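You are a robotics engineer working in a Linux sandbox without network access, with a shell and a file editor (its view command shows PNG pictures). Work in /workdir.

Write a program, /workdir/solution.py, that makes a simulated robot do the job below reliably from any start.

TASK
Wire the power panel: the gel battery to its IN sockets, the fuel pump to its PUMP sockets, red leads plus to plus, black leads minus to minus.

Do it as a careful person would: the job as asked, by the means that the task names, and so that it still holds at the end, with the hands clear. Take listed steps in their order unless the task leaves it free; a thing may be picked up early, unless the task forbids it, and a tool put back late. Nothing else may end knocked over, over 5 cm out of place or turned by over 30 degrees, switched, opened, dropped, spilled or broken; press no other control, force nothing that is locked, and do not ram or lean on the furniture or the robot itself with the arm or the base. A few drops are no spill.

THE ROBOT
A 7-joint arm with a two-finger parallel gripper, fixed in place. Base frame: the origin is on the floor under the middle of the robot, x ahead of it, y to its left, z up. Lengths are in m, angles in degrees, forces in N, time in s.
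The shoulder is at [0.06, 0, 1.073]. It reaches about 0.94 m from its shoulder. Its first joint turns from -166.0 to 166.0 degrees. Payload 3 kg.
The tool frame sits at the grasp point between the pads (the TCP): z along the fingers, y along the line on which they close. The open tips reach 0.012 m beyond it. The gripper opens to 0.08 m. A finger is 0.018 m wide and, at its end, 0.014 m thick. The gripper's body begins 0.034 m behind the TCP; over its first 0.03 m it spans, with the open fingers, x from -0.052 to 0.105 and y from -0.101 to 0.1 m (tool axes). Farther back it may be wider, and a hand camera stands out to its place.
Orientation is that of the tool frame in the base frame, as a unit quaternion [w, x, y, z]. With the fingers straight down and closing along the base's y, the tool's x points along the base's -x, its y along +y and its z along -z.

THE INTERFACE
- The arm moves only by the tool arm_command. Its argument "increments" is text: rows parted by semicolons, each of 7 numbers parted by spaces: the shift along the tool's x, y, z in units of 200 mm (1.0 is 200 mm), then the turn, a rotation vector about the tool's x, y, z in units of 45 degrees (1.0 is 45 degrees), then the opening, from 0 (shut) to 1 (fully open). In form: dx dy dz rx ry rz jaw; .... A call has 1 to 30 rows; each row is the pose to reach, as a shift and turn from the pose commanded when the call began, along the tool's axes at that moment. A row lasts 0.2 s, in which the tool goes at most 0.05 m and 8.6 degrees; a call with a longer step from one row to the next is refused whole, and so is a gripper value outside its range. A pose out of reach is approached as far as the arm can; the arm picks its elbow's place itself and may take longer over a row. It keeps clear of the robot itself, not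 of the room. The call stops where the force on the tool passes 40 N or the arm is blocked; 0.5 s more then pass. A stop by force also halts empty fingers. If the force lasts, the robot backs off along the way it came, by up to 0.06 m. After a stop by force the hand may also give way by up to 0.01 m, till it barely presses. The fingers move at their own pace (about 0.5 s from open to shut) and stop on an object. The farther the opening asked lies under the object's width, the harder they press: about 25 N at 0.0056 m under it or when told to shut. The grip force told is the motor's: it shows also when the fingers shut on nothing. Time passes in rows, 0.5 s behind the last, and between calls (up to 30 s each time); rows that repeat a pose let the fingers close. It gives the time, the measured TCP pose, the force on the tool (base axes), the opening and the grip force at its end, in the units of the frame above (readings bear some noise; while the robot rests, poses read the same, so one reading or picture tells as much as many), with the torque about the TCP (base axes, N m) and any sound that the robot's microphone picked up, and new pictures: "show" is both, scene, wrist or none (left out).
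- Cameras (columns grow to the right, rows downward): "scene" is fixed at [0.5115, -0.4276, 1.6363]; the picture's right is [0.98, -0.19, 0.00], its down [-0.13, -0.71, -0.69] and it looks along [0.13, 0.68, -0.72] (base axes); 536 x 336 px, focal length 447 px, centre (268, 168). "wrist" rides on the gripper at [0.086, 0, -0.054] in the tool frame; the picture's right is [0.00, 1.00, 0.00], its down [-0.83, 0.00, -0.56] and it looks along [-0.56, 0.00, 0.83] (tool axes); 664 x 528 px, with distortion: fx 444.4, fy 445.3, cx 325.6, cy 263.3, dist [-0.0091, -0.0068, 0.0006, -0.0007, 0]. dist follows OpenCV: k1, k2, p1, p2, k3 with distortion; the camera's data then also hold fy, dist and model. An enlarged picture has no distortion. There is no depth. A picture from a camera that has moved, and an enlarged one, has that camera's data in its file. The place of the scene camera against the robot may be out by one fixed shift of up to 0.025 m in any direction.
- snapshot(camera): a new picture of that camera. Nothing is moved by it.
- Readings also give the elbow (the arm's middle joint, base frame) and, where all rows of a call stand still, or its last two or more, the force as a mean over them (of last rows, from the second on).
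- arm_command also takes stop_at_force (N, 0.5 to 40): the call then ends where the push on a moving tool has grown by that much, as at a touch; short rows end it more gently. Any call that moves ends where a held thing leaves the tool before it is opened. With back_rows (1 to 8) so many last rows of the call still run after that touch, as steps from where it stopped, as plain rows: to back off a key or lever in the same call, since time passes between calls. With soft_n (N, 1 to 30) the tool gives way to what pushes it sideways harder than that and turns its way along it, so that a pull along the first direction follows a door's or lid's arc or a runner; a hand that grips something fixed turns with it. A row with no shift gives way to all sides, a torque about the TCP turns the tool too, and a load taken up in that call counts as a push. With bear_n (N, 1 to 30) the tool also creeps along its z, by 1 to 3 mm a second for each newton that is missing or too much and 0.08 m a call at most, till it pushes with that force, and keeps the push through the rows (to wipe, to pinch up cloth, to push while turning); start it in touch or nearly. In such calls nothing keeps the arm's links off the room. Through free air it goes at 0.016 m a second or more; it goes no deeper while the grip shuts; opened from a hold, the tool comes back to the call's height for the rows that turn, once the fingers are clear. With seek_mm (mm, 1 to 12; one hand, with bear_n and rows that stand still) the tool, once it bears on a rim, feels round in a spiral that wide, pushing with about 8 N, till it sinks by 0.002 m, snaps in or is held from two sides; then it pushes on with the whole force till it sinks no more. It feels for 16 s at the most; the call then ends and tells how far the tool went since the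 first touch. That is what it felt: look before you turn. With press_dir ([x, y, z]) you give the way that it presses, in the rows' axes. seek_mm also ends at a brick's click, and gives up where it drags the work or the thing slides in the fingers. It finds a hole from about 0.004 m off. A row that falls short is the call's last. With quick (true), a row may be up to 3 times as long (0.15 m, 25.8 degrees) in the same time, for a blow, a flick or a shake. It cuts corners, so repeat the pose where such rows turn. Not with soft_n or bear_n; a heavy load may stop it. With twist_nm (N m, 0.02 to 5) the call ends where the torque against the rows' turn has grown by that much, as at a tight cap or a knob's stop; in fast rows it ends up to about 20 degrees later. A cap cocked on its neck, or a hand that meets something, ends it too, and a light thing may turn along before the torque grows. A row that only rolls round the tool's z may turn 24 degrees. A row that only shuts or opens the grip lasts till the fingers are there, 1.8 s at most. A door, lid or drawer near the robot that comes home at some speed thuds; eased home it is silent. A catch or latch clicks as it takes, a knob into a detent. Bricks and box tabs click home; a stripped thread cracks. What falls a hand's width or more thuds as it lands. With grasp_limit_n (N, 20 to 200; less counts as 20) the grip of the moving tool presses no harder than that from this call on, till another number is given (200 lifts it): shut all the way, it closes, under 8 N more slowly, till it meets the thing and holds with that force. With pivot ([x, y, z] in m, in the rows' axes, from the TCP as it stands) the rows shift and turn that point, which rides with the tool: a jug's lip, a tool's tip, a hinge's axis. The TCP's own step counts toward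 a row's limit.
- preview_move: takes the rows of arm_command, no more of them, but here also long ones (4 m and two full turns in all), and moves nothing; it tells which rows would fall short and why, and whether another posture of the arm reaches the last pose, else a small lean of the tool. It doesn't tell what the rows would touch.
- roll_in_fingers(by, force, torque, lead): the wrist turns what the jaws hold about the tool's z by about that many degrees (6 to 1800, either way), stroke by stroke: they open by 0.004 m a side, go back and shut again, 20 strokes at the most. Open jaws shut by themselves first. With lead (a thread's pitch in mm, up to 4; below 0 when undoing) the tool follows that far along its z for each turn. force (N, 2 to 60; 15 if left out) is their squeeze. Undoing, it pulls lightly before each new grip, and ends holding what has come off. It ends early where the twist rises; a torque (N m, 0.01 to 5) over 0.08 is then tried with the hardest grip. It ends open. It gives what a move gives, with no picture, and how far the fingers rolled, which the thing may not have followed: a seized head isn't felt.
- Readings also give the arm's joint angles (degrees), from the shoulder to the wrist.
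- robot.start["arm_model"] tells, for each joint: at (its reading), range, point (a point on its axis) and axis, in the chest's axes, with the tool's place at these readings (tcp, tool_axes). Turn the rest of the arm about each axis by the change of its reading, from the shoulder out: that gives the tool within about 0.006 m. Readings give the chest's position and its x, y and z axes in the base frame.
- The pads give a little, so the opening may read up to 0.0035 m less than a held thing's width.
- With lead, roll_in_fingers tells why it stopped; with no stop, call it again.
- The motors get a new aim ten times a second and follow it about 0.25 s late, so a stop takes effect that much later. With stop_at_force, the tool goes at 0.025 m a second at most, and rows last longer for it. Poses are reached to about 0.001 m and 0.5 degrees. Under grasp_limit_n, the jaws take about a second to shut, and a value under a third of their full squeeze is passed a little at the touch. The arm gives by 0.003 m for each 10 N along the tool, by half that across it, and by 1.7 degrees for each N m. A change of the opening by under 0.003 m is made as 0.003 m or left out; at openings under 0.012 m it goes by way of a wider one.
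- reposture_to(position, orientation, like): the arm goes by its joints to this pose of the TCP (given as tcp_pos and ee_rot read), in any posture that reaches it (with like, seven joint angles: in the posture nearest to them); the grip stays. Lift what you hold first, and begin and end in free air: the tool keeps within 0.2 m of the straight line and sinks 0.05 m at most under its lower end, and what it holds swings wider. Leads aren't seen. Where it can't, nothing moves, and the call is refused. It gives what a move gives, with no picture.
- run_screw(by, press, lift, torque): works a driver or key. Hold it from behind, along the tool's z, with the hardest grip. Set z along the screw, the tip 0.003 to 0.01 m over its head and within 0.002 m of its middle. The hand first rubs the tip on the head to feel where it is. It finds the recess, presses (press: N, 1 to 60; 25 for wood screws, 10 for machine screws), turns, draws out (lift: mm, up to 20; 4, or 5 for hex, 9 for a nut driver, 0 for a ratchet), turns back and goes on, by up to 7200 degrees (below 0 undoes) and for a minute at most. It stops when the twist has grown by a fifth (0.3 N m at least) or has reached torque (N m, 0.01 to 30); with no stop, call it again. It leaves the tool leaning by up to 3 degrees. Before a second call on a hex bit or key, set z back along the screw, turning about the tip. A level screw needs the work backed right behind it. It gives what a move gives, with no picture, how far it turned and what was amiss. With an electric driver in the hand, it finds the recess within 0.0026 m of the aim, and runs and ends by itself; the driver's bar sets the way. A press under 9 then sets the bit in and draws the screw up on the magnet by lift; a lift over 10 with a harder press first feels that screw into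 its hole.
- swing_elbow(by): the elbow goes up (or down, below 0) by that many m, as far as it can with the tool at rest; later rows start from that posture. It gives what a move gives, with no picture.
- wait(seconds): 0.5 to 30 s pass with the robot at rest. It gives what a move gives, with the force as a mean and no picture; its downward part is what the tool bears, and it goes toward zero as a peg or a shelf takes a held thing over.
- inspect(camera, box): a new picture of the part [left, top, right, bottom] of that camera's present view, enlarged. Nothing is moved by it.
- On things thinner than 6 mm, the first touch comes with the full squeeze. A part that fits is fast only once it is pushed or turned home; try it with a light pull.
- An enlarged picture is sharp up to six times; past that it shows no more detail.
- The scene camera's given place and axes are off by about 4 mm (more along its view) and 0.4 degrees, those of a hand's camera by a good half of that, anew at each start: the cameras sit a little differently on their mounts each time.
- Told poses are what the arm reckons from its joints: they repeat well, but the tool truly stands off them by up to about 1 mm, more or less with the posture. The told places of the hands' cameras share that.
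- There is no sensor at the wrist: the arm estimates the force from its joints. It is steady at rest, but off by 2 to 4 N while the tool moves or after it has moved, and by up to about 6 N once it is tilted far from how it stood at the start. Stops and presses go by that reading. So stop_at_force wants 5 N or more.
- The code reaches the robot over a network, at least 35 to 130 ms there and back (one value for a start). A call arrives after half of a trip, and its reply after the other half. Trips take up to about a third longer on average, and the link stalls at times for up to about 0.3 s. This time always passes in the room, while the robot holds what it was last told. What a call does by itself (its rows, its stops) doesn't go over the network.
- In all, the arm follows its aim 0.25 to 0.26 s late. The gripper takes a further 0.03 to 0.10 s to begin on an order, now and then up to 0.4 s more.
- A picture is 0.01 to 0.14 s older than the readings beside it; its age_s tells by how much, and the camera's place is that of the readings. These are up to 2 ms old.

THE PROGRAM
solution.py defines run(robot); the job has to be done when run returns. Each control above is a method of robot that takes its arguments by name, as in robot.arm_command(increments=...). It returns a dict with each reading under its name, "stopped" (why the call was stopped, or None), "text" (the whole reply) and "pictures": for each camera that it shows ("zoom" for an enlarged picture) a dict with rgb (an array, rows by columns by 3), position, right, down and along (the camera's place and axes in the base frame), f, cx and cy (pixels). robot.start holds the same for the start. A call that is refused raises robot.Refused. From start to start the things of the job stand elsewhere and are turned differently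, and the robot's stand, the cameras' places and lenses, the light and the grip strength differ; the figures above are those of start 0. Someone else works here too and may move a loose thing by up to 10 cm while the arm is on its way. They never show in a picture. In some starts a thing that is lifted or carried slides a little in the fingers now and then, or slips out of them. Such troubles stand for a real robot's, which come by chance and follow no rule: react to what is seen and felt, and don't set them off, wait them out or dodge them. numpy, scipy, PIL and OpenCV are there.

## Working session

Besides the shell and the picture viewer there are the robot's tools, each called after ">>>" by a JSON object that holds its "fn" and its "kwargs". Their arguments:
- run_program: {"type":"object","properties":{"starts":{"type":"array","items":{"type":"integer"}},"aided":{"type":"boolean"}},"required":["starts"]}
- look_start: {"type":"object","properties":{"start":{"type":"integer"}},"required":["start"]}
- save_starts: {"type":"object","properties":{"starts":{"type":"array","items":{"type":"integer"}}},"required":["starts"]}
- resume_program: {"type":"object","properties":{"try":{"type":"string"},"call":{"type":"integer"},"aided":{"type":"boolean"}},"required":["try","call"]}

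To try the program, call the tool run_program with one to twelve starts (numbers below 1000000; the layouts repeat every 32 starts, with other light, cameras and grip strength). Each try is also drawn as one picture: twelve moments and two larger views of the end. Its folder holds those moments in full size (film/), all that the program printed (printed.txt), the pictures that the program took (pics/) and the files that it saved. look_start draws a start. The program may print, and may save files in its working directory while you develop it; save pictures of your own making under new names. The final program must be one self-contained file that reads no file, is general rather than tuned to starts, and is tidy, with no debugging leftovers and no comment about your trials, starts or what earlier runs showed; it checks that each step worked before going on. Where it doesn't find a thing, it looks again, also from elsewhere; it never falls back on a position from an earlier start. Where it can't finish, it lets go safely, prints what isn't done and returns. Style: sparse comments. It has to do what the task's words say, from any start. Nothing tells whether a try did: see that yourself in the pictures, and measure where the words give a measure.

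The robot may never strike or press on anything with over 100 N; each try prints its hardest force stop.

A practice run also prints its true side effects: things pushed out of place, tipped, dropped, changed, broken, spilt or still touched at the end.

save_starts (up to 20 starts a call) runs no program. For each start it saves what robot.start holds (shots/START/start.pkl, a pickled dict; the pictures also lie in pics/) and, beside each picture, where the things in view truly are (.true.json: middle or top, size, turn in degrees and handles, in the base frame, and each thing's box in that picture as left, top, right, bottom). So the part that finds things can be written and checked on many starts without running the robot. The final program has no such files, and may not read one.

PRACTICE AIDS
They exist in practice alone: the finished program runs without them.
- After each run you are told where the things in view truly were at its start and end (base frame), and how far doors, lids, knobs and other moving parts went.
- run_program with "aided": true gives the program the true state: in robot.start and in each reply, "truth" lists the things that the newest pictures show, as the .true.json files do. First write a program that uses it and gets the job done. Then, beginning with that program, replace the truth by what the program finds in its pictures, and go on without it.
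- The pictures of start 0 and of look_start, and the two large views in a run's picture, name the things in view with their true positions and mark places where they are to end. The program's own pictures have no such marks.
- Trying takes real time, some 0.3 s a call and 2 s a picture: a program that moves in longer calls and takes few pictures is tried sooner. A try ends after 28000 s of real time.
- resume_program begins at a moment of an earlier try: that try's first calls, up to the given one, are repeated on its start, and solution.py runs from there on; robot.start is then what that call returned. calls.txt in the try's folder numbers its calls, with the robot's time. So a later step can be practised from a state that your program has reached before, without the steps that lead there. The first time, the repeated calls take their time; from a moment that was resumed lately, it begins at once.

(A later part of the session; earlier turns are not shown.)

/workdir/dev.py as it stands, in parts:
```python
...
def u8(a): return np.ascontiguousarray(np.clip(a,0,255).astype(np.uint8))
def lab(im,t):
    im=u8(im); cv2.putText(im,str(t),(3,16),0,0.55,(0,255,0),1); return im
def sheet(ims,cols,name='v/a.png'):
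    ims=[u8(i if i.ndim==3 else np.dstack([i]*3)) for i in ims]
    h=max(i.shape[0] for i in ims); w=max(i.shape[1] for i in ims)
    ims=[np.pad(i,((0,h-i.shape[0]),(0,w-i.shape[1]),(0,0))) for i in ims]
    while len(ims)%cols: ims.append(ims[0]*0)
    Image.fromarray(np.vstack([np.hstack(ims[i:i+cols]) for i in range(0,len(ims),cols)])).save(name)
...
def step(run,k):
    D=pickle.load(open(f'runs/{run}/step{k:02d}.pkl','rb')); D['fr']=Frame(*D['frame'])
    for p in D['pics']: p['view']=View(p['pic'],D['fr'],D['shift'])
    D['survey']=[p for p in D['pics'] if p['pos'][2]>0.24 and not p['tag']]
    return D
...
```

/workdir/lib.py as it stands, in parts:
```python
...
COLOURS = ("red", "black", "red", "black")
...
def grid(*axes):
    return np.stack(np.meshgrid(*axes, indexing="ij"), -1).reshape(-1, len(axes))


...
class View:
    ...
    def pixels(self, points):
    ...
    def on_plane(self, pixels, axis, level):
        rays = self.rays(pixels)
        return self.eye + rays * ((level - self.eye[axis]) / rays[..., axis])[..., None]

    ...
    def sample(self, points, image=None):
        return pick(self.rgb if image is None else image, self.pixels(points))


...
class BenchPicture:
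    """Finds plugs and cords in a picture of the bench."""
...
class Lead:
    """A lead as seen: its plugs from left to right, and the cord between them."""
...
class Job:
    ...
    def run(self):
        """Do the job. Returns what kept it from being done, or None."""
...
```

>>> {"fn": "run_program", "kwargs": {"starts": [0,3,7,16,18,19,20,22,23,24,25,27], "aided": true}}

```text
start 0: the program ran to its end; ended at 443 s after 257 calls; force stops 0; side effects: none; picture: runs/010_start0/film.png
truly, at the start (base frame, m): red plug middle [0.369, 0.465, 0.826], turned -63.0 degrees; red plug middle [0.425, 0.355, 0.826], turned -63.0 degrees; black lead middle [0.492, 0.216, 0.824]; black plug middle [0.497, 0.315, 0.826], turned -42.0 degrees; black plug middle [0.59, 0.232, 0.826], turned -42.0 degrees; red lead middle [0.573, 0.175, 0.822]; red plug middle [0.586, 0.273, 0.826], turned -46.0 degrees; red plug middle [0.672, 0.183, 0.826], turned -46.0 degrees; black lead middle [0.747, -0.057, 0.822]; black plug middle [0.755, 0.042, 0.826], turned -43.0 degrees; black plug middle [0.845, -0.043, 0.826], turned -43.0 degrees
truly, at the end (base frame, m): red lead middle [0.497, 0.335, 0.859]; red plug middle [0.508, 0.433, 0.868], turned -45.0 degrees; red plug middle [0.596, 0.345, 0.868], turned -45.0 degrees; black lead middle [0.522, 0.311, 0.86]; black plug middle [0.532, 0.409, 0.868], turned -45.0 degrees; black plug middle [0.62, 0.321, 0.868], turned -45.0 degrees; red lead middle [0.725, 0.109, 0.859]; red plug middle [0.73, 0.21, 0.868], turned -45.0 degrees; red plug middle [0.826, 0.115, 0.868], turned -45.0 degrees; black lead middle [0.749, 0.085, 0.861]; black plug middle [0.754, 0.186, 0.868], turned -45.0 degrees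; black plug middle [0.85, 0.091, 0.868], turned -45.0 degrees; nitro engine middle [0.663, 0.612, 0.865], turned -65.0 degrees; clutch shoe middle [0.51, 0.717, 0.822], turned -6.0 degrees
truly, parts that move: bench scale tare button slides from 0 (shut) to 2 (open) mm: -0 at the start, -0 to -0 on the way, -0 at the end; degreaser spray trigger turns from 0 (shut) to 20 (open) degrees: -0 at the start, -0 to -0 on the way, -0 at the end
None [1 1 1 1 1 1 1 1] moves 13 plan13

start 3: the program ran to its end; ended at 719 s after 407 calls; force stops 0; side effects: pp red lead2 is still touched; picture: runs/010_start3/film.png
truly, at the start (base frame, m): red lead middle [0.221, 0.359, 0.819]; red plug middle [0.216, 0.458, 0.826], turned -36.0 degrees; red plug middle [0.316, 0.385, 0.826], turned -36.0 degrees; black lead middle [0.477, 0.183, 0.823]; black plug middle [0.494, 0.279, 0.826], turned -49.0 degrees; black plug middle [0.575, 0.186, 0.826], turned -48.0 degrees; red lead middle [0.512, 0.149, 0.824]; red plug middle [0.518, 0.248, 0.826], turned -41.0 degrees; red plug middle [0.61, 0.165, 0.826], turned -42.0 degrees; black lead middle [0.651, -0.006, 0.822]; black plug middle [0.607, 0.083, 0.826], turned -12.0 degrees; black plug middle [0.728, 0.056, 0.826], turned -12.0 degrees
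truly, at the end (base frame, m): red lead middle [0.354, 0.37, 0.841]; red plug middle [0.402, 0.468, 0.868], turned -45.0 degrees; red plug middle [0.407, 0.385, 0.826], turned -23.0 degrees; black lead middle [0.637, -0.016, 0.834]; black plug middle [0.649, 0.063, 0.826], turned -143.0 degrees; black plug middle [0.584, 0.051, 0.826], turned -171.0 degrees; red lead middle [0.272, 0.442, 0.872]; red plug middle [0.28, 0.477, 0.838], turned -125.0 degrees; red plug middle [0.198, 0.469, 0.826], turned 84.0 degrees; black lead middle [0.643, 0.12, 0.86]; black plug middle [0.648, 0.221, 0.868], turned -45.0 degrees; black plug middle [0.744, 0.126, 0.868], turned -45.0 degrees; clutch shoe middle [0.404, 0.752, 0.822], turned -6.0 degrees; pinion gear middle [0.364, 0.773, 0.824], turned -45.0 degrees; clutch shoe middle [0.386, 0.772, 0.822], turned -9.0 degrees; clutch screw middle [0.424, 0.767, 0.822], turned 17.0 degrees
truly, parts that move: bench scale tare button slides from 0 (shut) to 2 (open) mm: -0 at the start, -0 to -0 on the way, -0 at the end
the plugs couldn't be got in [1 0 0 0 0 0 1 1] moves 23 plan19 20stop

start 7: the program ran to its end; ended at 335 s after 196 calls; force stops 0; side effects: none; picture: runs/010_start7/film.png
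truly, at the start (base frame, m): red lead middle [0.398, 0.403, 0.823]; red plug middle [0.424, 0.5, 0.826], turned -51.0 degrees; red plug middle [0.493, 0.403, 0.826], turned -50.0 degrees; black lead middle [0.474, 0.352, 0.822]; black plug middle [0.461, 0.452, 0.826], turned -30.0 degrees; black plug middle [0.562, 0.386, 0.826], turned -27.0 degrees; red lead middle [0.608, 0.22, 0.822]; red plug middle [0.601, 0.318, 0.826], turned -35.0 degrees; red plug middle [0.703, 0.248, 0.826], turned -35.0 degrees; black lead middle [0.654, 0.087, 0.821]; black plug middle [0.694, 0.177, 0.826], turned -63.0 degrees; black plug middle [0.75, 0.067, 0.826], turned -63.0 degrees
truly, at the end (base frame, m): red lead middle [0.463, 0.442, 0.86]; red plug middle [0.472, 0.539, 0.868], turned -45.0 degrees; red plug middle [0.561, 0.451, 0.868], turned -45.0 degrees; black lead middle [0.487, 0.417, 0.858]; black plug middle [0.496, 0.515, 0.868], turned -45.0 degrees; black plug middle [0.585, 0.427, 0.868], turned -45.0 degrees; red lead middle [0.689, 0.215, 0.859]; red plug middle [0.695, 0.316, 0.868], turned -45.0 degrees; red plug middle [0.79, 0.221, 0.868], turned -45.0 degrees; black lead middle [0.715, 0.189, 0.861]; black plug middle [0.719, 0.292, 0.868], turned -45.0 degrees; black plug middle [0.814, 0.197, 0.868], turned -45.0 degrees; nitro engine middle [0.628, 0.718, 0.865], turned -65.0 degrees
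truly, parts that move: bench scale tare button slides from 0 (shut) to 2 (open) mm: -0 at the start, -0 to -0 on the way, -0 at the end
None [1 1 1 1 1 1 1 1] moves 10 plan8

start 16: the program ran to its end; ended at 662 s after 387 calls; force stops 0; side effects: none; picture: runs/010_start16/film.png
truly, at the start (base frame, m): red lead middle [0.317, 0.437, 0.822]; red plug middle [0.359, 0.526, 0.826], turned -64.0 degrees; red plug middle [0.414, 0.415, 0.826], turned -64.0 degrees; black lead middle [0.451, 0.221, 0.823]; black plug middle [0.463, 0.319, 0.826], turned -46.0 degrees; black plug middle [0.55, 0.23, 0.826], turned -46.0 degrees; red lead middle [0.5, 0.204, 0.822]; red plug middle [0.541, 0.294, 0.826], turned -63.0 degrees; red plug middle [0.597, 0.183, 0.826], turned -63.0 degrees; black lead middle [0.662, 0.047, 0.822]; black plug middle [0.653, 0.145, 0.826], turned -34.0 degrees; black plug middle [0.757, 0.076, 0.826], turned -34.0 degrees
truly, at the end (base frame, m): black lead middle [0.588, 0.276, 0.832]; black plug middle [0.516, 0.304, 0.826], turned -65.0 degrees; black plug middle [0.509, 0.249, 0.828], turned -126.0 degrees; red lead middle [0.679, 0.157, 0.856]; red plug middle [0.695, 0.246, 0.868], turned -45.0 degrees; red plug middle [0.79, 0.15, 0.868], turned -46.0 degrees; black lead middle [0.714, 0.121, 0.856]; black plug middle [0.719, 0.222, 0.868], turned -45.0 degrees; black plug middle [0.815, 0.126, 0.868], turned -45.0 degrees; shop rag middle [0.94, 0.28, 0.823], its own corners [[0.796, 0.276, 0.823], [0.939, 0.139, 0.823], [1.077, 0.283, 0.824], [0.934, 0.419, 0.823]], 100% lying open; bench scale tare button middle [0.858, 0.406, 0.839], slid to -0.0 (shut 0.0, open 0.002)
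truly, parts that move: bench scale tare button slides from 0 (shut) to 2 (open) mm: -0 at the start, -0 to -0 on the way, -0 at the end
the four leads weren't all found [0 0 0 0 1 1 1 1] moves 20 plan12

start 18: the program ran to its end; ended at 320 s after 187 calls; force stops 0; side effects: none; picture: runs/010_start18/film.png
truly, at the start (base frame, m): red lead middle [0.356, 0.421, 0.823]; red plug middle [0.369, 0.518, 0.826], turned -47.0 degrees; red plug middle [0.454, 0.428, 0.826], turned -47.0 degrees; black lead middle [0.418, 0.394, 0.822]; black plug middle [0.442, 0.49, 0.826], turned -53.0 degrees; black plug middle [0.516, 0.39, 0.826], turned -53.0 degrees; red lead middle [0.552, 0.241, 0.822]; red plug middle [0.53, 0.337, 0.826], turned -26.0 degrees; red plug middle [0.642, 0.284, 0.826], turned -26.0 degrees; black lead middle [0.722, 0.055, 0.822]; black plug middle [0.678, 0.144, 0.826], turned -12.0 degrees; black plug middle [0.799, 0.117, 0.826], turned -12.0 degrees
truly, at the end (base frame, m): red lead middle [0.427, 0.476, 0.862]; red plug middle [0.437, 0.574, 0.868], turned -45.0 degrees; red plug middle [0.525, 0.486, 0.868], turned -45.0 degrees; black lead middle [0.451, 0.452, 0.859]; black plug middle [0.461, 0.55, 0.868], turned -45.0 degrees; black plug middle [0.549, 0.462, 0.868], turned -45.0 degrees; red lead middle [0.654, 0.25, 0.862]; red plug middle [0.66, 0.352, 0.868], turned -45.0 degrees; red plug middle [0.755, 0.256, 0.868], turned -45.0 degrees; black lead middle [0.678, 0.227, 0.86]; black plug middle [0.684, 0.328, 0.868], turned -45.0 degrees; black plug middle [0.779, 0.232, 0.868], turned -45.0 degrees; nitro engine middle [0.593, 0.754, 0.865], turned -65.0 degrees
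truly, parts that move: bench scale tare button slides from 0 (shut) to 2 (open) mm: -0 at the start, -0 to -0 on the way, -0 at the end
None [1 1 1 1 1 1 1 1] moves 9 plan10

start 19: the program ran to its end; ended at 683 s after 419 calls; force stops 0; side effects: none; picture: runs/010_start19/film.png
truly, at the start (base frame, m): red lead middle [0.22, 0.431, 0.822]; red plug middle [0.192, 0.525, 0.826], turned -22.0 degrees; red plug middle [0.307, 0.479, 0.826], turned -22.0 degrees; black lead middle [0.428, 0.234, 0.822]; black plug middle [0.437, 0.332, 0.826], turned -44.0 degrees; black plug middle [0.526, 0.246, 0.826], turned -44.0 degrees; red lead middle [0.457, 0.141, 0.82]; red plug middle [0.446, 0.239, 0.826], turned -33.0 degrees; red plug middle [0.551, 0.172, 0.826], turned -32.0 degrees; black lead middle [0.68, 0.021, 0.822]; black plug middle [0.642, 0.113, 0.826], turned -16.0 degrees; black plug middle [0.761, 0.078, 0.826], turned -16.0 degrees
truly, at the end (base frame, m): red lead middle [0.317, 0.406, 0.841]; red plug middle [0.366, 0.503, 0.868], turned -45.0 degrees; red plug middle [0.386, 0.409, 0.826], turned -42.0 degrees; black lead middle [0.414, 0.268, 0.822]; black plug middle [0.428, 0.365, 0.826], turned -45.0 degrees; black plug middle [0.51, 0.279, 0.826], turned -44.0 degrees; red lead middle [0.575, 0.154, 0.842]; red plug middle [0.547, 0.248, 0.826], turned -26.0 degrees; red plug middle [0.684, 0.185, 0.868], turned -45.0 degrees; black lead middle [0.608, 0.156, 0.859]; black plug middle [0.613, 0.257, 0.868], turned -45.0 degrees; black plug middle [0.709, 0.161, 0.868], turned -45.0 degrees; shop rag middle [0.834, 0.315, 0.823], its own corners [[0.69, 0.311, 0.823], [0.833, 0.174, 0.823], [0.971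, 0.317, 0.824], [0.828, 0.454, 0.823]], 100% lying open; bench scale tare button middle [0.752, 0.441, 0.839], slid to -0.0 (shut 0.0, open 0.002); parts brush middle [0.926, 0.453, 0.837], turned -35.0 degrees; bench scale middle [0.774, 0.541, 0.829], turned -45.0 degrees
truly, parts that move: bench scale tare button slides from 0 (shut) to 2 (open) mm: -0 at the start, -0 to -0 on the way, -0 at the end
the plugs couldn't be got in [1 0 0 0 0 1 1 1] moves 23 plan16 3stop

start 20: the program ran to its end; ended at 816 s after 490 calls; force stops 0; side effects: none; picture: runs/010_start20/film.png
truly, at the start (base frame, m): red lead middle [0.43, 0.311, 0.821]; red plug middle [0.443, 0.409, 0.826], turned -47.0 degrees; red plug middle [0.528, 0.318, 0.826], turned -47.0 degrees; black lead middle [0.564, 0.249, 0.823]; black plug middle [0.576, 0.355, 0.826], turned -46.0 degrees; black plug middle [0.662, 0.266, 0.826], turned -46.0 degrees; red lead middle [0.609, 0.202, 0.822]; red plug middle [0.61, 0.301, 0.826], turned -39.0 degrees; red plug middle [0.706, 0.223, 0.826], turned -39.0 degrees; black lead middle [0.789, -0.003, 0.822]; black plug middle [0.767, 0.093, 0.826], turned -26.0 degrees; black plug middle [0.879, 0.039, 0.826], turned -26.0 degrees
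truly, at the end (base frame, m): red lead middle [0.455, 0.327, 0.822]; red plug middle [0.507, 0.427, 0.826], turned -54.0 degrees; red plug middle [0.528, 0.318, 0.826], turned -47.0 degrees; black lead middle [0.555, 0.304, 0.843]; black plug middle [0.548, 0.385, 0.826], turned -45.0 degrees; red lead middle [0.666, 0.159, 0.822]; red plug middle [0.676, 0.257, 0.826], turned -43.0 degrees; red plug middle [0.761, 0.174, 0.826], turned -43.0 degrees; black lead middle [0.769, 0.057, 0.822]; black plug middle [0.801, 0.13, 0.826], turned -68.0 degrees; black plug middle [0.86, 0.075, 0.826], turned -42.0 degrees; shop rag middle [1.011, 0.28, 0.823], its own corners [[0.867, 0.275, 0.823], [1.01, 0.139, 0.823], [1.147, 0.282, 0.824], [1.005, 0.418, 0.823]], 100% lying open; bench scale middle [0.951, 0.506, 0.829], turned -45.0 degrees
truly, parts that move: bench scale tare button slides from 0 (shut) to 2 (open) mm: -0 at the start, -0 to -0 on the way, -0 at the end
the plugs couldn't be got in [0 0 0 1 0 0 0 0] moves 23 plan10

start 22: the program ran to its end; ended at 396 s after 239 calls; force stops 0; side effects: none; picture: runs/010_start22/film.png
truly, at the start (base frame, m): red lead middle [0.328, 0.389, 0.822]; red plug middle [0.343, 0.486, 0.826], turned -48.0 degrees; red plug middle [0.427, 0.395, 0.826], turned -48.0 degrees; black lead middle [0.484, 0.232, 0.822]; black plug middle [0.476, 0.33, 0.826], turned -34.0 degrees; black plug middle [0.578, 0.261, 0.826], turned -34.0 degrees; red lead middle [0.607, 0.119, 0.822]; red plug middle [0.616, 0.217, 0.826], turned -44.0 degrees; red plug middle [0.705, 0.131, 0.826], turned -44.0 degrees; black lead middle [0.745, -0.018, 0.822]; black plug middle [0.751, 0.081, 0.826],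 turned -42.0 degrees; black plug middle [0.843, -0.002, 0.826], turned -42.0 degrees
truly, at the end (base frame, m): red lead middle [0.462, 0.37, 0.861]; red plug middle [0.472, 0.468, 0.868], turned -45.0 degrees; red plug middle [0.561, 0.38, 0.868], turned -45.0 degrees; black lead middle [0.487, 0.346, 0.859]; black plug middle [0.496, 0.444, 0.868], turned -45.0 degrees; black plug middle [0.585, 0.356, 0.868], turned -45.0 degrees; red lead middle [0.69, 0.144, 0.859]; red plug middle [0.695, 0.245, 0.868], turned -45.0 degrees; red plug middle [0.791, 0.15, 0.868], turned -45.0 degrees; black lead middle [0.713, 0.12, 0.862]; black plug middle [0.719, 0.221, 0.868], turned -45.0 degrees; black plug middle [0.815, 0.126, 0.868], turned -44.0 degrees; shop rag middle [0.94, 0.28, 0.823], its own corners [[0.797, 0.275, 0.823], [0.939, 0.139, 0.823], [1.077, 0.282, 0.824], [0.934, 0.418, 0.823]], 100% lying open; bench scale tare button middle [0.858, 0.406, 0.839], slid to -0.0 (shut 0.0, open 0.002)
truly, parts that move: bench scale tare button slides from 0 (shut) to 2 (open) mm: -0 at the start, -0 to -0 on the way, -0 at the end
None [1 1 1 1 1 1 1 1] moves 12 plan12

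start 23: the program ran to its end; ended at 747 s after 443 calls; force stops 0; side effects: none; picture: runs/010_start23/film.png
truly, at the start (base frame, m): red lead middle [0.345, 0.461, 0.824]; red plug middle [0.326, 0.558, 0.826], turned -28.0 degrees; red plug middle [0.436, 0.5, 0.826], turned -27.0 degrees; black lead middle [0.423, 0.363, 0.823]; black plug middle [0.472, 0.449, 0.826], turned -67.0 degrees; black plug middle [0.518, 0.334, 0.826], turned -68.0 degrees; red lead middle [0.569, 0.22, 0.822]; red plug middle [0.603, 0.315, 0.826], turned -52.0 degrees; red plug middle [0.658, 0.221, 0.826], turned -49.0 degrees; black lead middle [0.628, 0.159, 0.824]; black plug middle [0.631, 0.255, 0.826], turned -43.0 degrees; black plug middle [0.728, 0.178, 0.826], turned -41.0 degrees
truly, at the end (base frame, m): red lead middle [0.463, 0.438, 0.851]; red plug middle [0.472, 0.539, 0.868], turned -45.0 degrees; red plug middle [0.56, 0.451, 0.868], turned -45.0 degrees; black lead middle [0.485, 0.418, 0.855]; black plug middle [0.585, 0.427, 0.868], turned 7.0 degrees; black plug middle [0.496, 0.515, 0.868], turned 135.0 degrees; red lead middle [0.687, 0.214, 0.861]; red plug middle [0.695, 0.316, 0.868], turned -45.0 degrees; red plug middle [0.79, 0.221, 0.868], turned -45.0 degrees; black lead middle [0.715, 0.192, 0.86]; black plug middle [0.719, 0.292, 0.868], turned -45.0 degrees; black plug middle [0.815, 0.197, 0.868], turned -45.0 degrees; shop rag middle [0.94, 0.351, 0.823], its own corners [[0.796, 0.346, 0.823], [0.939, 0.21, 0.823], [1.077, 0.353, 0.824], [0.934, 0.489, 0.823]], 100% lying open
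truly, parts that move: bench scale tare button slides from 0 (shut) to 2 (open) mm: -0 at the start, -0 to -0 on the way, -0 at the end
None [1 1 1 1 1 1 1 1] moves 19 plan9 5nosnap 8stop 9stop

start 24: the program ran to its end; ended at 302 s after 187 calls; force stops 0; side effects: none; picture: runs/010_start24/film.png
truly, at the start (base frame, m): red lead middle [0.322, 0.392, 0.822]; red plug middle [0.337, 0.49, 0.826], turned -48.0 degrees; red plug middle [0.42, 0.398, 0.826], turned -48.0 degrees; black lead middle [0.489, 0.265, 0.822]; black plug middle [0.509, 0.362, 0.826], turned -51.0 degrees; black plug middle [0.588, 0.266, 0.826], turned -51.0 degrees; red lead middle [0.625, 0.149, 0.822]; red plug middle [0.64, 0.247, 0.826], turned -47.0 degrees; red plug middle [0.724, 0.155, 0.826], turned -47.0 degrees; black lead middle [0.667, 0.065, 0.822]; black plug middle [0.637, 0.159, 0.826], turned -21.0 degrees; black plug middle [0.752, 0.114, 0.826], turned -21.0 degrees
truly, at the end (base frame, m): red lead middle [0.462, 0.37, 0.862]; red plug middle [0.472, 0.468, 0.868], turned -45.0 degrees; red plug middle [0.561, 0.38, 0.868], turned -45.0 degrees; black lead middle [0.486, 0.346, 0.86]; black plug middle [0.496, 0.444, 0.868], turned -45.0 degrees; black plug middle [0.585, 0.356, 0.868], turned -45.0 degrees; red lead middle [0.689, 0.144, 0.86]; red plug middle [0.695, 0.246, 0.868], turned -45.0 degrees; red plug middle [0.79, 0.15, 0.868], turned -45.0 degrees; black lead middle [0.713, 0.12, 0.862]; black plug middle [0.719, 0.222, 0.868], turned -45.0 degrees; black plug middle [0.814, 0.126, 0.868], turned -45.0 degrees; shop rag middle [0.94, 0.28, 0.823], its own corners [[0.796, 0.276, 0.823], [0.939, 0.139,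 0.823], [1.077, 0.283, 0.824], [0.934, 0.419, 0.823]], 100% lying open
truly, parts that move: bench scale tare button slides from 0 (shut) to 2 (open) mm: -0 at the start, -0 to -0 on the way, -0 at the end
None [1 1 1 1 1 1 1 1] moves 9 plan9

start 25: the program ran to its end; ended at 410 s after 246 calls; force stops 0; side effects: none; picture: runs/010_start25/film.png
truly, at the start (base frame, m): red lead middle [0.369, 0.379, 0.821]; red plug middle [0.414, 0.467, 0.826], turned -66.0 degrees; red plug middle [0.465, 0.354, 0.826], turned -66.0 degrees; black lead middle [0.547, 0.273, 0.822]; black plug middle [0.563, 0.371, 0.826], turned -48.0 degrees; black plug middle [0.645, 0.278, 0.826], turned -48.0 degrees; red lead middle [0.67, 0.105, 0.824]; red plug middle [0.667, 0.202, 0.826], turned -35.0 degrees; red plug middle [0.768, 0.131, 0.826], turned -39.0 degrees; black lead middle [0.746, 0.002, 0.822]; black plug middle [0.789, 0.087, 0.826], turned -69.0 degrees; black plug middle [0.848, -0.033, 0.826], turned -75.0 degrees
truly, at the end (base frame, m): red lead middle [0.533, 0.37, 0.861]; red plug middle [0.543, 0.468, 0.868], turned -45.0 degrees; red plug middle [0.631, 0.38, 0.868], turned -45.0 degrees; black lead middle [0.557, 0.346, 0.859]; black plug middle [0.567, 0.444, 0.868], turned -45.0 degrees; black plug middle [0.655, 0.356, 0.868], turned -45.0 degrees; red lead middle [0.762, 0.145, 0.86]; red plug middle [0.766, 0.245, 0.868], turned -45.0 degrees; red plug middle [0.861, 0.15, 0.868], turned -45.0 degrees; black lead middle [0.782, 0.119, 0.858]; black plug middle [0.79, 0.221, 0.868], turned -45.0 degrees; black plug middle [0.885, 0.126, 0.868], turned -45.0 degrees; shop rag middle [1.011, 0.28, 0.823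], its own corners [[0.867, 0.275, 0.823], [1.01, 0.139, 0.823], [1.147, 0.282, 0.824], [1.005, 0.418, 0.823]], 100% lying open
truly, parts that move: bench scale tare button slides from 0 (shut) to 2 (open) mm: -0 at the start, -0 to -0 on the way, -0 at the end
None [1 1 1 1 1 1 1 1] moves 12 plan11 5nosnap

start 27: the program ran to its end; ended at 339 s after 205 calls; force stops 0; side effects: none; picture: runs/010_start27/film.png
truly, at the start (base frame, m): red lead middle [0.425, 0.354, 0.822]; red plug middle [0.461, 0.446, 0.826], turned -60.0 degrees; red plug middle [0.523, 0.339, 0.826], turned -60.0 degrees; black lead middle [0.591, 0.239, 0.824]; black plug middle [0.578, 0.337, 0.826], turned -31.0 degrees; black plug middle [0.684, 0.272, 0.826], turned -31.0 degrees; red lead middle [0.621, 0.195, 0.822]; red plug middle [0.629, 0.293, 0.826], turned -43.0 degrees; red plug middle [0.719, 0.208, 0.826], turned -43.0 degrees; black lead middle [0.746, 0.043, 0.822]; black plug middle [0.801, 0.125, 0.826], turned -73.0 degrees; black plug middle [0.838, 0.007, 0.826], turned -73.0 degrees
truly, at the end (base frame, m): red lead middle [0.495, 0.405, 0.86]; red plug middle [0.508, 0.503, 0.868], turned -45.0 degrees; red plug middle [0.596, 0.415, 0.868], turned -45.0 degrees; black lead middle [0.523, 0.382, 0.86]; black plug middle [0.532, 0.479, 0.868], turned -45.0 degrees; black plug middle [0.62, 0.391, 0.868], turned -45.0 degrees; red lead middle [0.724, 0.18, 0.863]; red plug middle [0.73, 0.281, 0.868], turned -45.0 degrees; red plug middle [0.826, 0.185, 0.868], turned -45.0 degrees; black lead middle [0.749, 0.155, 0.86]; black plug middle [0.754, 0.256, 0.868], turned -45.0 degrees; black plug middle [0.85, 0.161, 0.868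], turned -45.0 degrees; nitro engine middle [0.664, 0.683, 0.865], turned -65.0 degrees
truly, parts that move: bench scale tare button slides from 0 (shut) to 2 (open) mm: -0 at the start, -0 to -0 on the way, -0 at the end
None [1 1 1 1 1 1 1 1] moves 10 plan11
```

```bash
cd /workdir; cat > lg.sh <<'EOF'
#!/bin/bash
# lg.sh run from to : compact log
awk -v a=$2 -v b=$3 '/^STEP/{k=$2} k>=a && k<=b' runs/$1/log.txt | grep -v -e '^  down' -e KEYS -e '^sockets' | sed -E 's/ c[0-9]+ t[0-9]+//; s/ +/ /g; s/\[ /[/g; s/\. / /g; s/\.\]/]/g' | sed -E 's/^ plan (([^ ]+ ){1,4}).*/ plan \1/' | cut -c1-170
EOF
chmod +x lg.sh; grep -h KEYS runs/010_start0/log.txt runs/010_start7/log.txt| head -1; ./lg.sh 010_start20 0 9
```

```text
  KEYS ['stopped', 'text', 'time', 'tcp_pos', 'ee_rot', 'contact_force', 'mean force', 'moment', 'opening', 'grip_force', 'joint angles', 'elbow', "joints allow a turn about the tool's z of", 'the tool went since the first touch', 'chest position', 'chest axes', 'heard', 'stopped in row 3', 'truth', 'pictures'] stopped in row 3: it sank and bears again, or is held from two sides; the commanded pose is now the measured one
STEP 0 c18 -246,-117,0 -123,-121,0 (0.99) | -115,-61,-1 9,-64,-2 (0.97) | -53,-76,5 70,-64,4 (0.99) | 203,-112,19 321,-71,18 (0.96) {'1/2': -1}
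 plan b1R! b3R! b1L! r0L! 
 hover [6.9 -110.3 100.1] F [1 -2 0] o22.1 0 [0 0] 0.69 [-2.1 -1 0.7] 
 shut [6.8 -78.7 16.3] F [1 -2 -1] o11.1 
 ready [-62.4 -41.8 58.7] F [2 -2 -2] o11.1 
 press [-62.3 -19.8 58.5] F [0 -3 -1] o11.1 heard: snap it sank and bears again, or 
STEP 1 c45 -246,-117,3 -124,-121,-1 (0.98) | -115,-62,-1 in-5 (0.94) | -54,-76,8 69,-63,6 (0.99) | 204,-111,19 321,-71,18 (0.97) {'1/2': -1, '2/1': -1}
 plan b3L@20 b3R@30 b3L@18 b3R@28 
 hover [219.3 -155.3 100.2] F [2 -3 1] o22.3 0 [0 0] 0.65 [-1.3 0.1 -0.6] 
 shut [207.2 -124.9 16.2] F [-1 -1 1] o11.2 
 laid [200.1 -74.3 17.5] F [2 -2 -0] o11.1 
STEP 2 c62 -247,-117,0 -123,-121,-1 (1.00) | -115,-61,-1 in-4 (0.88) | -54,-75,6 69,-63,7 (0.99) | 204,-58,-4 319,-69,-2 (0.99) {'1/2': -1, '2/1': -1}
 plan b3L@20 b3L@20 b3L@18 b3L@18 
 hover [199.8 -105.1 99.6] F [2 -1 -2] o22.1 0 [0 0] 0.63 [-2.7 -0.9 0.7] 
 shut [201.1 -72.7 16.3] F [1 -0 0] o11.1 
 laid [200.6 -73.9 17.2] F [-0 -0 -2] o11.1 
STEP 3 c79 -247,-117,0 -124,-121,-1 (0.99) | -116,-62,-1 in-5 (0.88) | -54,-76,5 68,-64,7 (0.99) | 204,-61,-4 319,-69,-5 (0.99) {'1/2': -1, '2/1': -1}
 plan b3L@20 b3R@30 b3R@28 b3L@18 
 hover [196.9 -104.2 100.5] F [1 -3 0] o24.1 1 [0 0] 0.70 [-2.4 -0.8 0.1] 
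 shut [201.7 -75.5 16.6] F [1 -3 1] o11.2 
 laid [200.5 -75.6 17.9] F [1 -3 1] o11.1 
STEP 4 c104 -248,-117,-1 -124,-121,-2 (1.00) | -116,-61,-1 in-5 (0.94) | -54,-75,5 69,-63,7 (0.99) | 204,-62,-5 319,-69,-3 (0.99) {'1/2': -1, '2/1': -1}
 plan r0L@-24 r0L@-24 b3L@20 b3L@18 
 hover [-249.7 -164.8 100.7] F [2 -0 -0] o22.0 0 [0 0] 0.74 [-2.8 -0.6 2.4] 
 shut [-249.3 -131.9 16.7] F [1 -0 1] o11.2 
 laid [-239.4 -74.1 18.1] F [1 0 -0] o11.1 
STEP 5 c121 -236,-60,-1 -124,-121,-2 (0.99) | -116,-62,0 in-5 (0.89) | -54,-75,6 70,-64,5 (0.99) | 204,-62,-4 319,-68,-3 (0.99) {'1/2': -1, '2/1': -1}
 plan b3R@30 b3R@30 b3R@30 r0L@-22 
 hover [314.8 -114.2 100 ] F [1 -2 -0] o21.7 0 [0 0] 0.63 [-1.8 -1 1.1] 
 shut [317.2 -83.4 17 ] F [0 -2 1] o11.1 
 laid [300.6 -74.5 17 ] F [0 -1 2] o11.1 
STEP 6 c138 -236,-60,-2 -124,-121,-1 (1.00) | -115,-62,0 in-4 (0.87) | -54,-76,6 68,-64,7 (0.99) | 204,-61,-8 303,-60,3 (1.00) {'1/2': -1, '2/1': -1}
 plan b3R@30 b3L@18 b3R@28 b3L@18 
 hover [305.3 -106.9 97.3] F [1 0 0] o22.0 0 [0 0] 0.64 [-1.6 0.3 0.1] 
 shut [302.7 -74.1 16.3] F [2 0 -1] o11.2 
 laid [299.8 -73.7 17.3] F [1 -0 1] o11.1 
STEP 7 c155 -236,-60,0 -124,-121,0 (0.99) | -116,-62,0 in-5 (0.88) | -54,-76,5 69,-64,4 (0.99) | 203,-62,-9 302,-60,2 (1.00) {'1/2': -1, '2/1': -1}
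 plan b3R@28 b3L@20 b3R@28 b3L@18 
 hover [300.5 -105.4 101.5] F [2 -3 -0] o24.6 1 [0 0] 0.68 [-1.4 0.3 0.1] 
 shut [301.6 -74.8 16.7] F [2 -2 0] o11.1 
 laid [280.4 -74.4 17.5] F [2 -2 0] o11.1 
STEP 8 c172 -236,-60,0 -124,-121,-1 (0.99) | -115,-61,-2 in-5 (0.77) | -54,-75,5 70,-64,5 (0.99) | 203,-62,-20 282,-60,2 (1.00) {'1/2': -1, '2/1': -1}
 plan r0L@-22 b3L@18 b3R! r0L@-22 
 hover [-234.9 -106.3 99.7] F [-0 -3 1] o22.3 0 [0 0] 0.76 [-2.3 0.3 -1.9] 
 shut [-236.8 -75 16.6] F [1 -2 1] o11.1 
 laid [-220.9 -75.2 18.6] F [0 -0 3] o11.1 
STEP 9 c189 -217,-59,-7 -124,-121,-1 (0.99) | -115,-62,-1 in-5 (0.89) | -54,-76,6 68,-63,7 (0.99) | 203,-62,-20 282,-60,4 (1.00) {'1/2': -1, '2/1': -1}
 plan b3R@28 b3L@20 b3L@18 b3L@18 
 hover [284.7 -106 100.4] F [1 1 0] o21.8 0 [0 0] 0.65 [-1.8 -0.7 1.3] 
 shut [282.1 -74.7 16.8] F [2 -2 1] o11.2 
 laid [280.4 -73.9 18.1] F [1 -3 -0] o11.1 
```

```bash
cd /workdir && cat >> dev.py <<'EOF'
def tv(run,k,x0=-0.36,x1=0.36,cell=0.0008,y0=-0.22,ann=True):
    D=step(run,k); V=[p['view'] for p in D['survey'][:3]]
    xs,ys=np.arange(x0,x1,cell),np.arange(0.02,y0,-cell); G=grid(xs,ys,[0.003]).reshape(len(xs),len(ys),3)
    n=np.argmin([abs(G[...,0]-v.eye[0]) for v in V],0)
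    im=u8(1.3*np.swapaxes(sum(v.sample(G)*(n==i)[...,None] for i,v in enumerate(V)),0,1))
    for i,l in enumerate(D['leads'] or [] if ann else []):
        for q in l['cord'][::2]:
            v=min(V,key=lambda v:abs(q[0]-v.eye[0])); q=v.on_plane(v.pixels(q),2,0.003)
            cv2.circle(im,(int((q[0]-x0)/cell),int((0.02-q[1])/cell)),1,[(255,255,0),(0,255,0),(0,0,255),(0,255,255)][i],-1)
    return lab(im,f'{run[4:]} {k}')
def saved_leads(D):
    B=[BenchPicture(p['view']) for p in D['survey']]
    return [Lead(COLOURS[i],list(l['plugs']),B) for i,l in enumerate(D['leads'])]
EOF
python3 -c "
from dev import *
sheet([tv('010_start20',k,-0.2,0.15,0.0006) for k in (0,1)],2)"; ./lg.sh 010_start19 0 23 | grep -e STEP -e plan -e STOP | head -30
```

```text
STEP 0 c18 -359,-114,24 -244,-65,23 (0.99) | -48,-77,4 76,-75,7 (0.93) | 24,-136,13 144,-109,13 (1.00) | 250,-88,26 359,-27,28 (0.95) {'2/1': 1}
 plan b1R@4 b3L@22 r2R@16 b3R@28 
STEP 1 c35 -359,-114,24 -245,-65,23 (0.99) | -48,-78,-4 41,-60,8 (0.93) | 23,-136,13 145,-110,13 (0.98) | 250,-88,27 359,-28,28 (0.97) {'1/2': -1}
 plan b3R@32 b1L@-10 b1R@-4 b1L! 
STEP 2 c52 -359,-114,23 -245,-65,23 (0.99) | -48,-78,-6 41,-60,6 (0.92) | 23,-136,13 144,-109,13 (0.98) | 249,-92,-17 319,-58,8 (0.95) {'1/2': -1}
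 plan b1L@-10 b1R@-4 b1L! r2L@8 
STEP 3 c69 -358,-114,24 -244,-66,23 (0.99) | -98,-61,9 41,-68,5 (0.90) | 24,-136,13 145,-109,13 (1.00) | 250,-92,-17 320,-58,8 (0.95) {'2/1': 1}
 plan r2L@8 b3L@18 r2R! b1R@-4 
 STOP 76 [29.2 -198.8 23.3] [-0.6 -0.3 1.4] o0.0 stopped in row 3: the held thing left the tool; the commanded pose is now the measured one
STEP 4 c84 -359,-113,24 -245,-64,23 (0.99) | -99,-61,7 39,-67,4 (0.90) | 23,-136,14 144,-109,13 (0.99) | 250,-92,-17 320,-58,8 (0.96) {'2/1': 1}
 plan r2L@8 b3L@18 r2R! b1R@-4 
STEP 5 c97 -359,-113,23 -245,-64,23 (0.99) | -98,-60,7 41,-68,4 (0.91) | 24,-135,13 145,-109,13 (1.00) | 251,-93,-17 321,-59,8 (0.95) {'2/1': 1}
 plan b3L@18 r2L@8 r2R! r0L@-30 
STEP 6 c114 -359,-113,23 -245,-64,23 (0.99) | -100,-60,-2 39,-68,3 (0.88) | 24,-135,13 144,-109,13 (0.99) | 181,-59,-3 317,-57,-14 (0.97) {'2/1': 1}
 plan b3R! r2L@8 b3L! r2R! 
STEP 7 c133 -359,-113,23 -244,-64,23 (0.99) | -98,-61,9 39,-67,-1 (0.93) | 24,-136,13 145,-109,13 (0.99) | 181,-60,-5 in-4 (0.90) {'2/1': 1}
 plan r0L@-30 r2L@8 b3L! r2R! 
STEP 8 c150 -299,-60,-6 -244,-66,33 (1.00) | -99,-61,3 40,-67,2 (0.91) | 24,-136,14 145,-108,13 (1.00) | 181,-60,-5 in-4 (0.90) {'2/1': 1}
 plan r0R@-14 r2L@8 b3L! r2R! 
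STEP 9 c167 -295,-58,26 -139,-60,1 (1.00) | -98,-61,8 39,-67,5 (0.92) | 24,-136,14 144,-109,13 (1.00) | 181,-60,-6 in-5 (0.91) {'2/1': 1}
 plan b3L! r2L@8 r2R! b1R@-4 
STEP 10 c186 -295,-58,26 -139,-60,0 (1.00) | -98,-61,6 39,-68,-2 (0.95) | 24,-136,14 144,-109,13 (1.00) | in-5 in-5 (0.88) {'2/1': 1, '2/3': -1}
 plan r0L@-26 r2L@8 r2R! b1R@-4 
STEP 11 c203 -259,-60,-2 -140,-59,-4 (1.00) | -99,-61,3 39,-67,5 (0.90) | 23,-136,13 144,-109,12 (0.99) | in-5 in-6 (0.88) {'2/1': 1, '2/3': -1}
 plan r0L! r2L@8 r2R! b1R@-4 
STEP 12 c222 in-5 -137,-59,10 (1.00) | -98,-61,9 40,-67,4 (0.90) | 24,-136,14 145,-108,13 (1.00) | in-5 in-4 (0.89) {'2/1': 1, '2/3': -1}
 plan r2L@8 r2R! b1R@-4 r2L! 
STEP 13 c235 in-5 -137,-59,10 (1.00) | -98,-61,8 39,-68,5 (0.90) | 24,-136,13 145,-108,13 (0.99) | in-5 in-5 (0.88) {'2/1': 1, '2/3': -1}
 plan r0R@-14 r2L@8 r2R! b1R@-4 
STEP 14 c252 in-5 -139,-59,3 (1.00) | -98,-61,8 39,-68,-2 (0.93) | 23,-136,14 144,-109,13 (1.00) | in-5 in-4 (0.88) {'2/1': 1, '2/3': -1}
```

View /workdir/v/a.png

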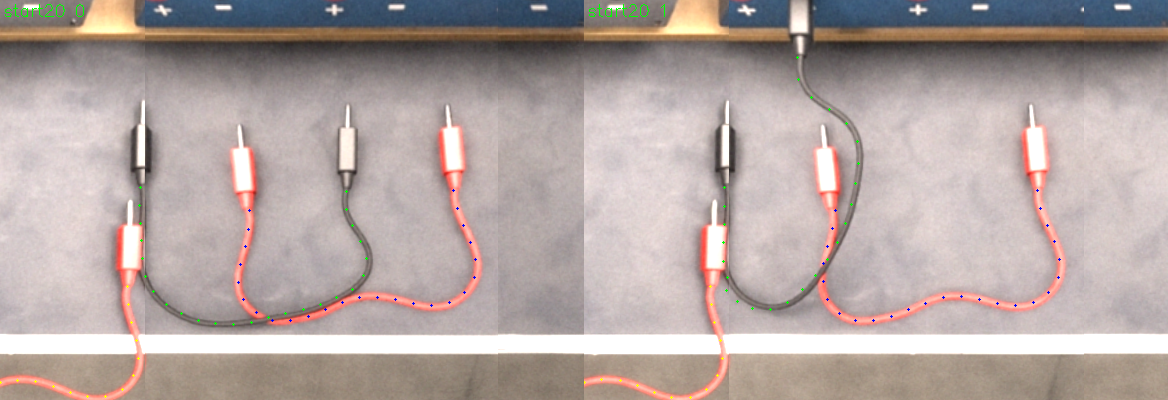

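```bash
cd /workdir && ./lg.sh 010_start19 3 22 | grep -A3 -e 'plan r2L' | grep -v -e '^--' -e STEP | head -32; python3 -c "
from dev import *
sheet([tv('010_start19',k,-0.15,0.2,0.0006,-0.25) for k in (0,1,3,22)],2)"
```

```text
 plan r2L@8 b3L@18 r2R! b1R@-4 
 hover [25.9 -230.2 100.2] F [1 -0 2] o18.0 10 [0 0] 0.75 [-0.8 0 0.3] 
 shut [28.6 -198.5 14.3] F [0 -0 2] o2.2 
 STOP 76 [29.2 -198.8 23.3] [-0.6 -0.3 1.4] o0.0 stopped in row 3: the held thing left the tool; the commanded pose is now the measured one
 plan r2L@8 b3L@18 r2R! b1R@-4 
 hover [44.5 -243.1 99 ] F [-0 -0 1] o18.3 13 [0 0] 0.76 [0 -1.6 0 ] 
 shut [31.9 -215.8 14.5] F [1 -1 2] o0.0 
 plan r2L@8 r2R! b1R@-4 r2L! 
 hover [72.4 -240.1 100.7] F [0 -1 3] o18.3 16 [0 0] 0.74 [0 -1.3 -0.7] 
 shut [42.6 -226.5 13.8] F [-1 -0 1] o0.0 
 plan r2L@8 r2R! b1R@-4 b1L! 
 hover [30.1 -213.4 99.4] F [-0 0 2] o18.0 7 [0 0] 0.76 [-0.6 0 -0.4] 
 shut [32.2 -181.9 13.8] F [0 -2 4] o2.4 
 laid [77.4 -106.6 16 ] F [0 1 2] o2.4 
```

View /workdir/v/a.png

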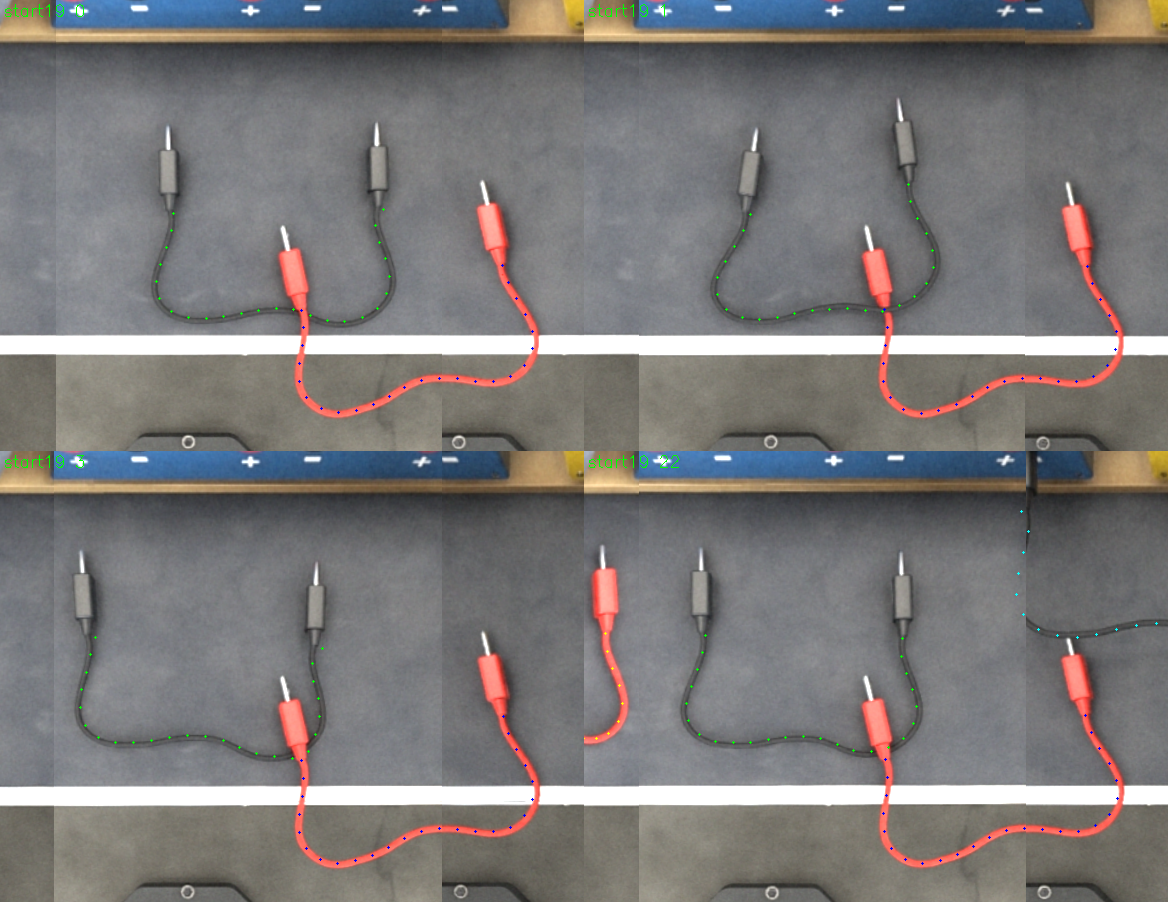

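```bash
cd /workdir && ./lg.sh 010_start16 0 23 | grep -e STEP -e plan -e STOP -e hover | sed -E 's/^ hover.* o[0-9.]+ /  g/; s/\[[-0-9. ]*\] $//' | tr '\n' ' ' | sed 's/STEP/\nSTEP/g' | sed -E 's/ \([01]\.[0-9]+\)//g; s/ c[0-9]+//' | cut -c1-200
```

```text
STEP 0 -342,-43,-19 -224,-84,-19 | -121,-116,3 4,-119,2 | -49,-79,-18 69,-118,-18 | 138,-106,17 259,-82,11 {'1/2': -1}  plan r2L@0 b1R! r0L@-30 r0R@-16    g0 [0 0] 0.75  
STEP 1 -342,-42,-19 -224,-83,-19 | -120,-117,2 4,-119,3 | 2,-60,-25 69,-118,-19 | 137,-105,15 259,-81,11 {}  plan r0L@-30 r0R@-16 r0L! r0R!    g0 [0 0] 0.72  
STEP 2 -300,-59,-5 -223,-87,18 | -120,-117,2 5,-119,3 | 3,-59,-25 69,-118,-19 | 138,-105,17 258,-81,11 {}  plan b3L! r2R@16 r2L! r2R!    g0 [0 0] 0.61  
STEP 3 -300,-59,-5 -222,-87,18 | -120,-117,2 4,-118,3 | 2,-59,-25 69,-118,-19 | in-5 257,-78,-14 {}  plan r2R@16 r2L! b1R! r0R@-16    g0 [0 0] 0.75  
STEP 4 -300,-59,-5 -223,-87,18 | -119,-115,24 28,-113,6 | 6,-56,23 160,-58,2 | in-5 257,-79,-16 {'2/1': 1, '3/2': 1}  plan r2L! b1R! b3R! r0R@-16    g0 [0 0] 0.76  
STEP 5 -300,-59,-5 -223,-87,19 | -120,-116,39 86,-82,-21 | in-5 163,-59,14 | in-4 257,-78,-19 {'1/2': 1, '2/1': 1, '3/2': 1}  plan r0R@-22 r0R@-22 r0R@-22 r0R@-22    g0 [0 0] 0.75  
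STEP 6 -301,-60,-21 -221,-60,4 | -122,-116,33 86,-82,-21 | in-5 163,-59,14 | in-4 258,-78,-19 {'1/2': 1, '2/1': 1, '3/2': 1}  plan r0R@-22 r0R@-20 r0L@-28 r0L@-28    g0 [0 0] 0.75  
STEP 7 -301,-60,-21 -221,-60,3 | -121,-116,34 86,-82,-21 | in-5 163,-59,12 | in-4 258,-78,-20 {'1/2': 1, '2/1': 1, '3/2': 1}  plan r0R@-22 r0R@-22 r0R@-22 r0R@-22    g1 [0 0] 0.74  
STEP 8 -301,-60,-24 -220,-58,2 | -122,-116,35 86,-82,-21 | in-5 163,-59,14 | in-4 258,-78,-20 {'1/2': 1, '2/1': 1, '3/2': 1}  plan b3R@26 b3R@26 b3R@26 b3R@26    g0 [0 0] 0.55  
STEP 9 -302,-60,-24 -221,-58,2 | -122,-117,35 87,-82,-13 | in-5 168,-55,23 | in-4 260,-59,-9 {'1/2': 1, '2/1': 1, '3/2': 1}  plan b3R! r0R@-22 r0R@-22 r0R@-22    g0 [0 0] 0.57  
STEP 10 -301,-59,-24 -220,-58,1 | -121,-116,34 87,-82,-13 | in-5 171,-28,41 | in-5 in-5 {'1/2': 1, '2/1': 1, '3/2': 1}  plan r2R@16 r0R@-20 r0R@-20 r0R@-20    g8 [0 0] 0.54  
STEP 11 -302,-59,-24 -220,-58,2 | -121,-116,36 86,-82,-17 | in-5 115,-119,-27 | in-5 in-5 {'1/2': 1, '2/1': 1}  plan r0L@-30 r0L@-30 r0L@-30 r0L@-30    g0 [0 0] 0.73  
STEP 12 -300,-58,-3 -219,-60,19 | -120,-115,38 87,-82,-17 | in-5 114,-119,-26 | in-5 in-6 {'1/2': 1, '2/1': 1}  plan r0L@-30 r0L@-30 r0L@-30 r0L@-30    g1 [0 0] 0.74  
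STEP 13 -301,-60,-3 -219,-60,18 | -121,-116,35 86,-81,-17 | in-5 114,-119,-26 | in-4 in-4 {'1/2': 1, '2/1': 1}  plan b1R@-4 r0L@-30 r0L@-30 r0L@-30    g2 [9.8 -13.9] 0.56  
STEP 14 -301,-60,-3 -219,-60,19 | -111,-118,25 -44,-56,17 | in-5 89,-128,-57 | in-4 in-5 {}  plan r2R! r0R@-14 b1L! r0L!    g0 [0 0] 0.78  
STEP 15 -300,-60,-3 -219,-59,19 | -73,-124,71 56,-69,55 | in-5 in-6 | in-5 in-6 {'2/3': -1}  plan b1L@-8 r0R@-14 b1R@-4 b1L!    g0 [0 0] 0.54  
STEP 16 -301,-60,-3 -219,-60,19 | -80,-77,35 55,-58,58 | in-5 in-5 | in-5 in-5 {'2/3': -1}  plan b1R@-4 r0R@-14 r0L! b1L!    g16 [0 0] 0.15  
STEP 17 -300,-60,-3 -219,-59,19 | -78,-76,38 54,-57,59 | in-5 in-5 | in-5 in-6 {'2/3': -1}  plan b1R@-4 r0R@-14 r0L! b1L!    g18 [0 0] 0.56  
STEP 18 -301,-60,-3 -219,-60,19 | -69,-83,-11 -23,-96,-126 | in-5 in-5 | in-5 in-6 {'2/3': -2, '3/2': -1}  plan b1L@-10 r0R@-16 r0L! b1R@-4    g3 [0 0] 0.53  
STEP 19 -300,-60,-3 -219,-60,19 | -100,-59,6 -29,-100,-138 | in-6 in-5 | in-4 in-6 {'2/3': -1}  plan b1R@-4 r0R@-16 r0L! b1L!    g0 [0 0] 0.45  
STEP 20 NOT FOUND 
```

```bash
cd /workdir && python3 -c "
from dev import *
sheet([tv('010_start16',k,-0.2,0.22,0.001,-0.21) for k in (3,4,5,14,15,16,18,19,20)],3)"
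```

```text
(no output)
```

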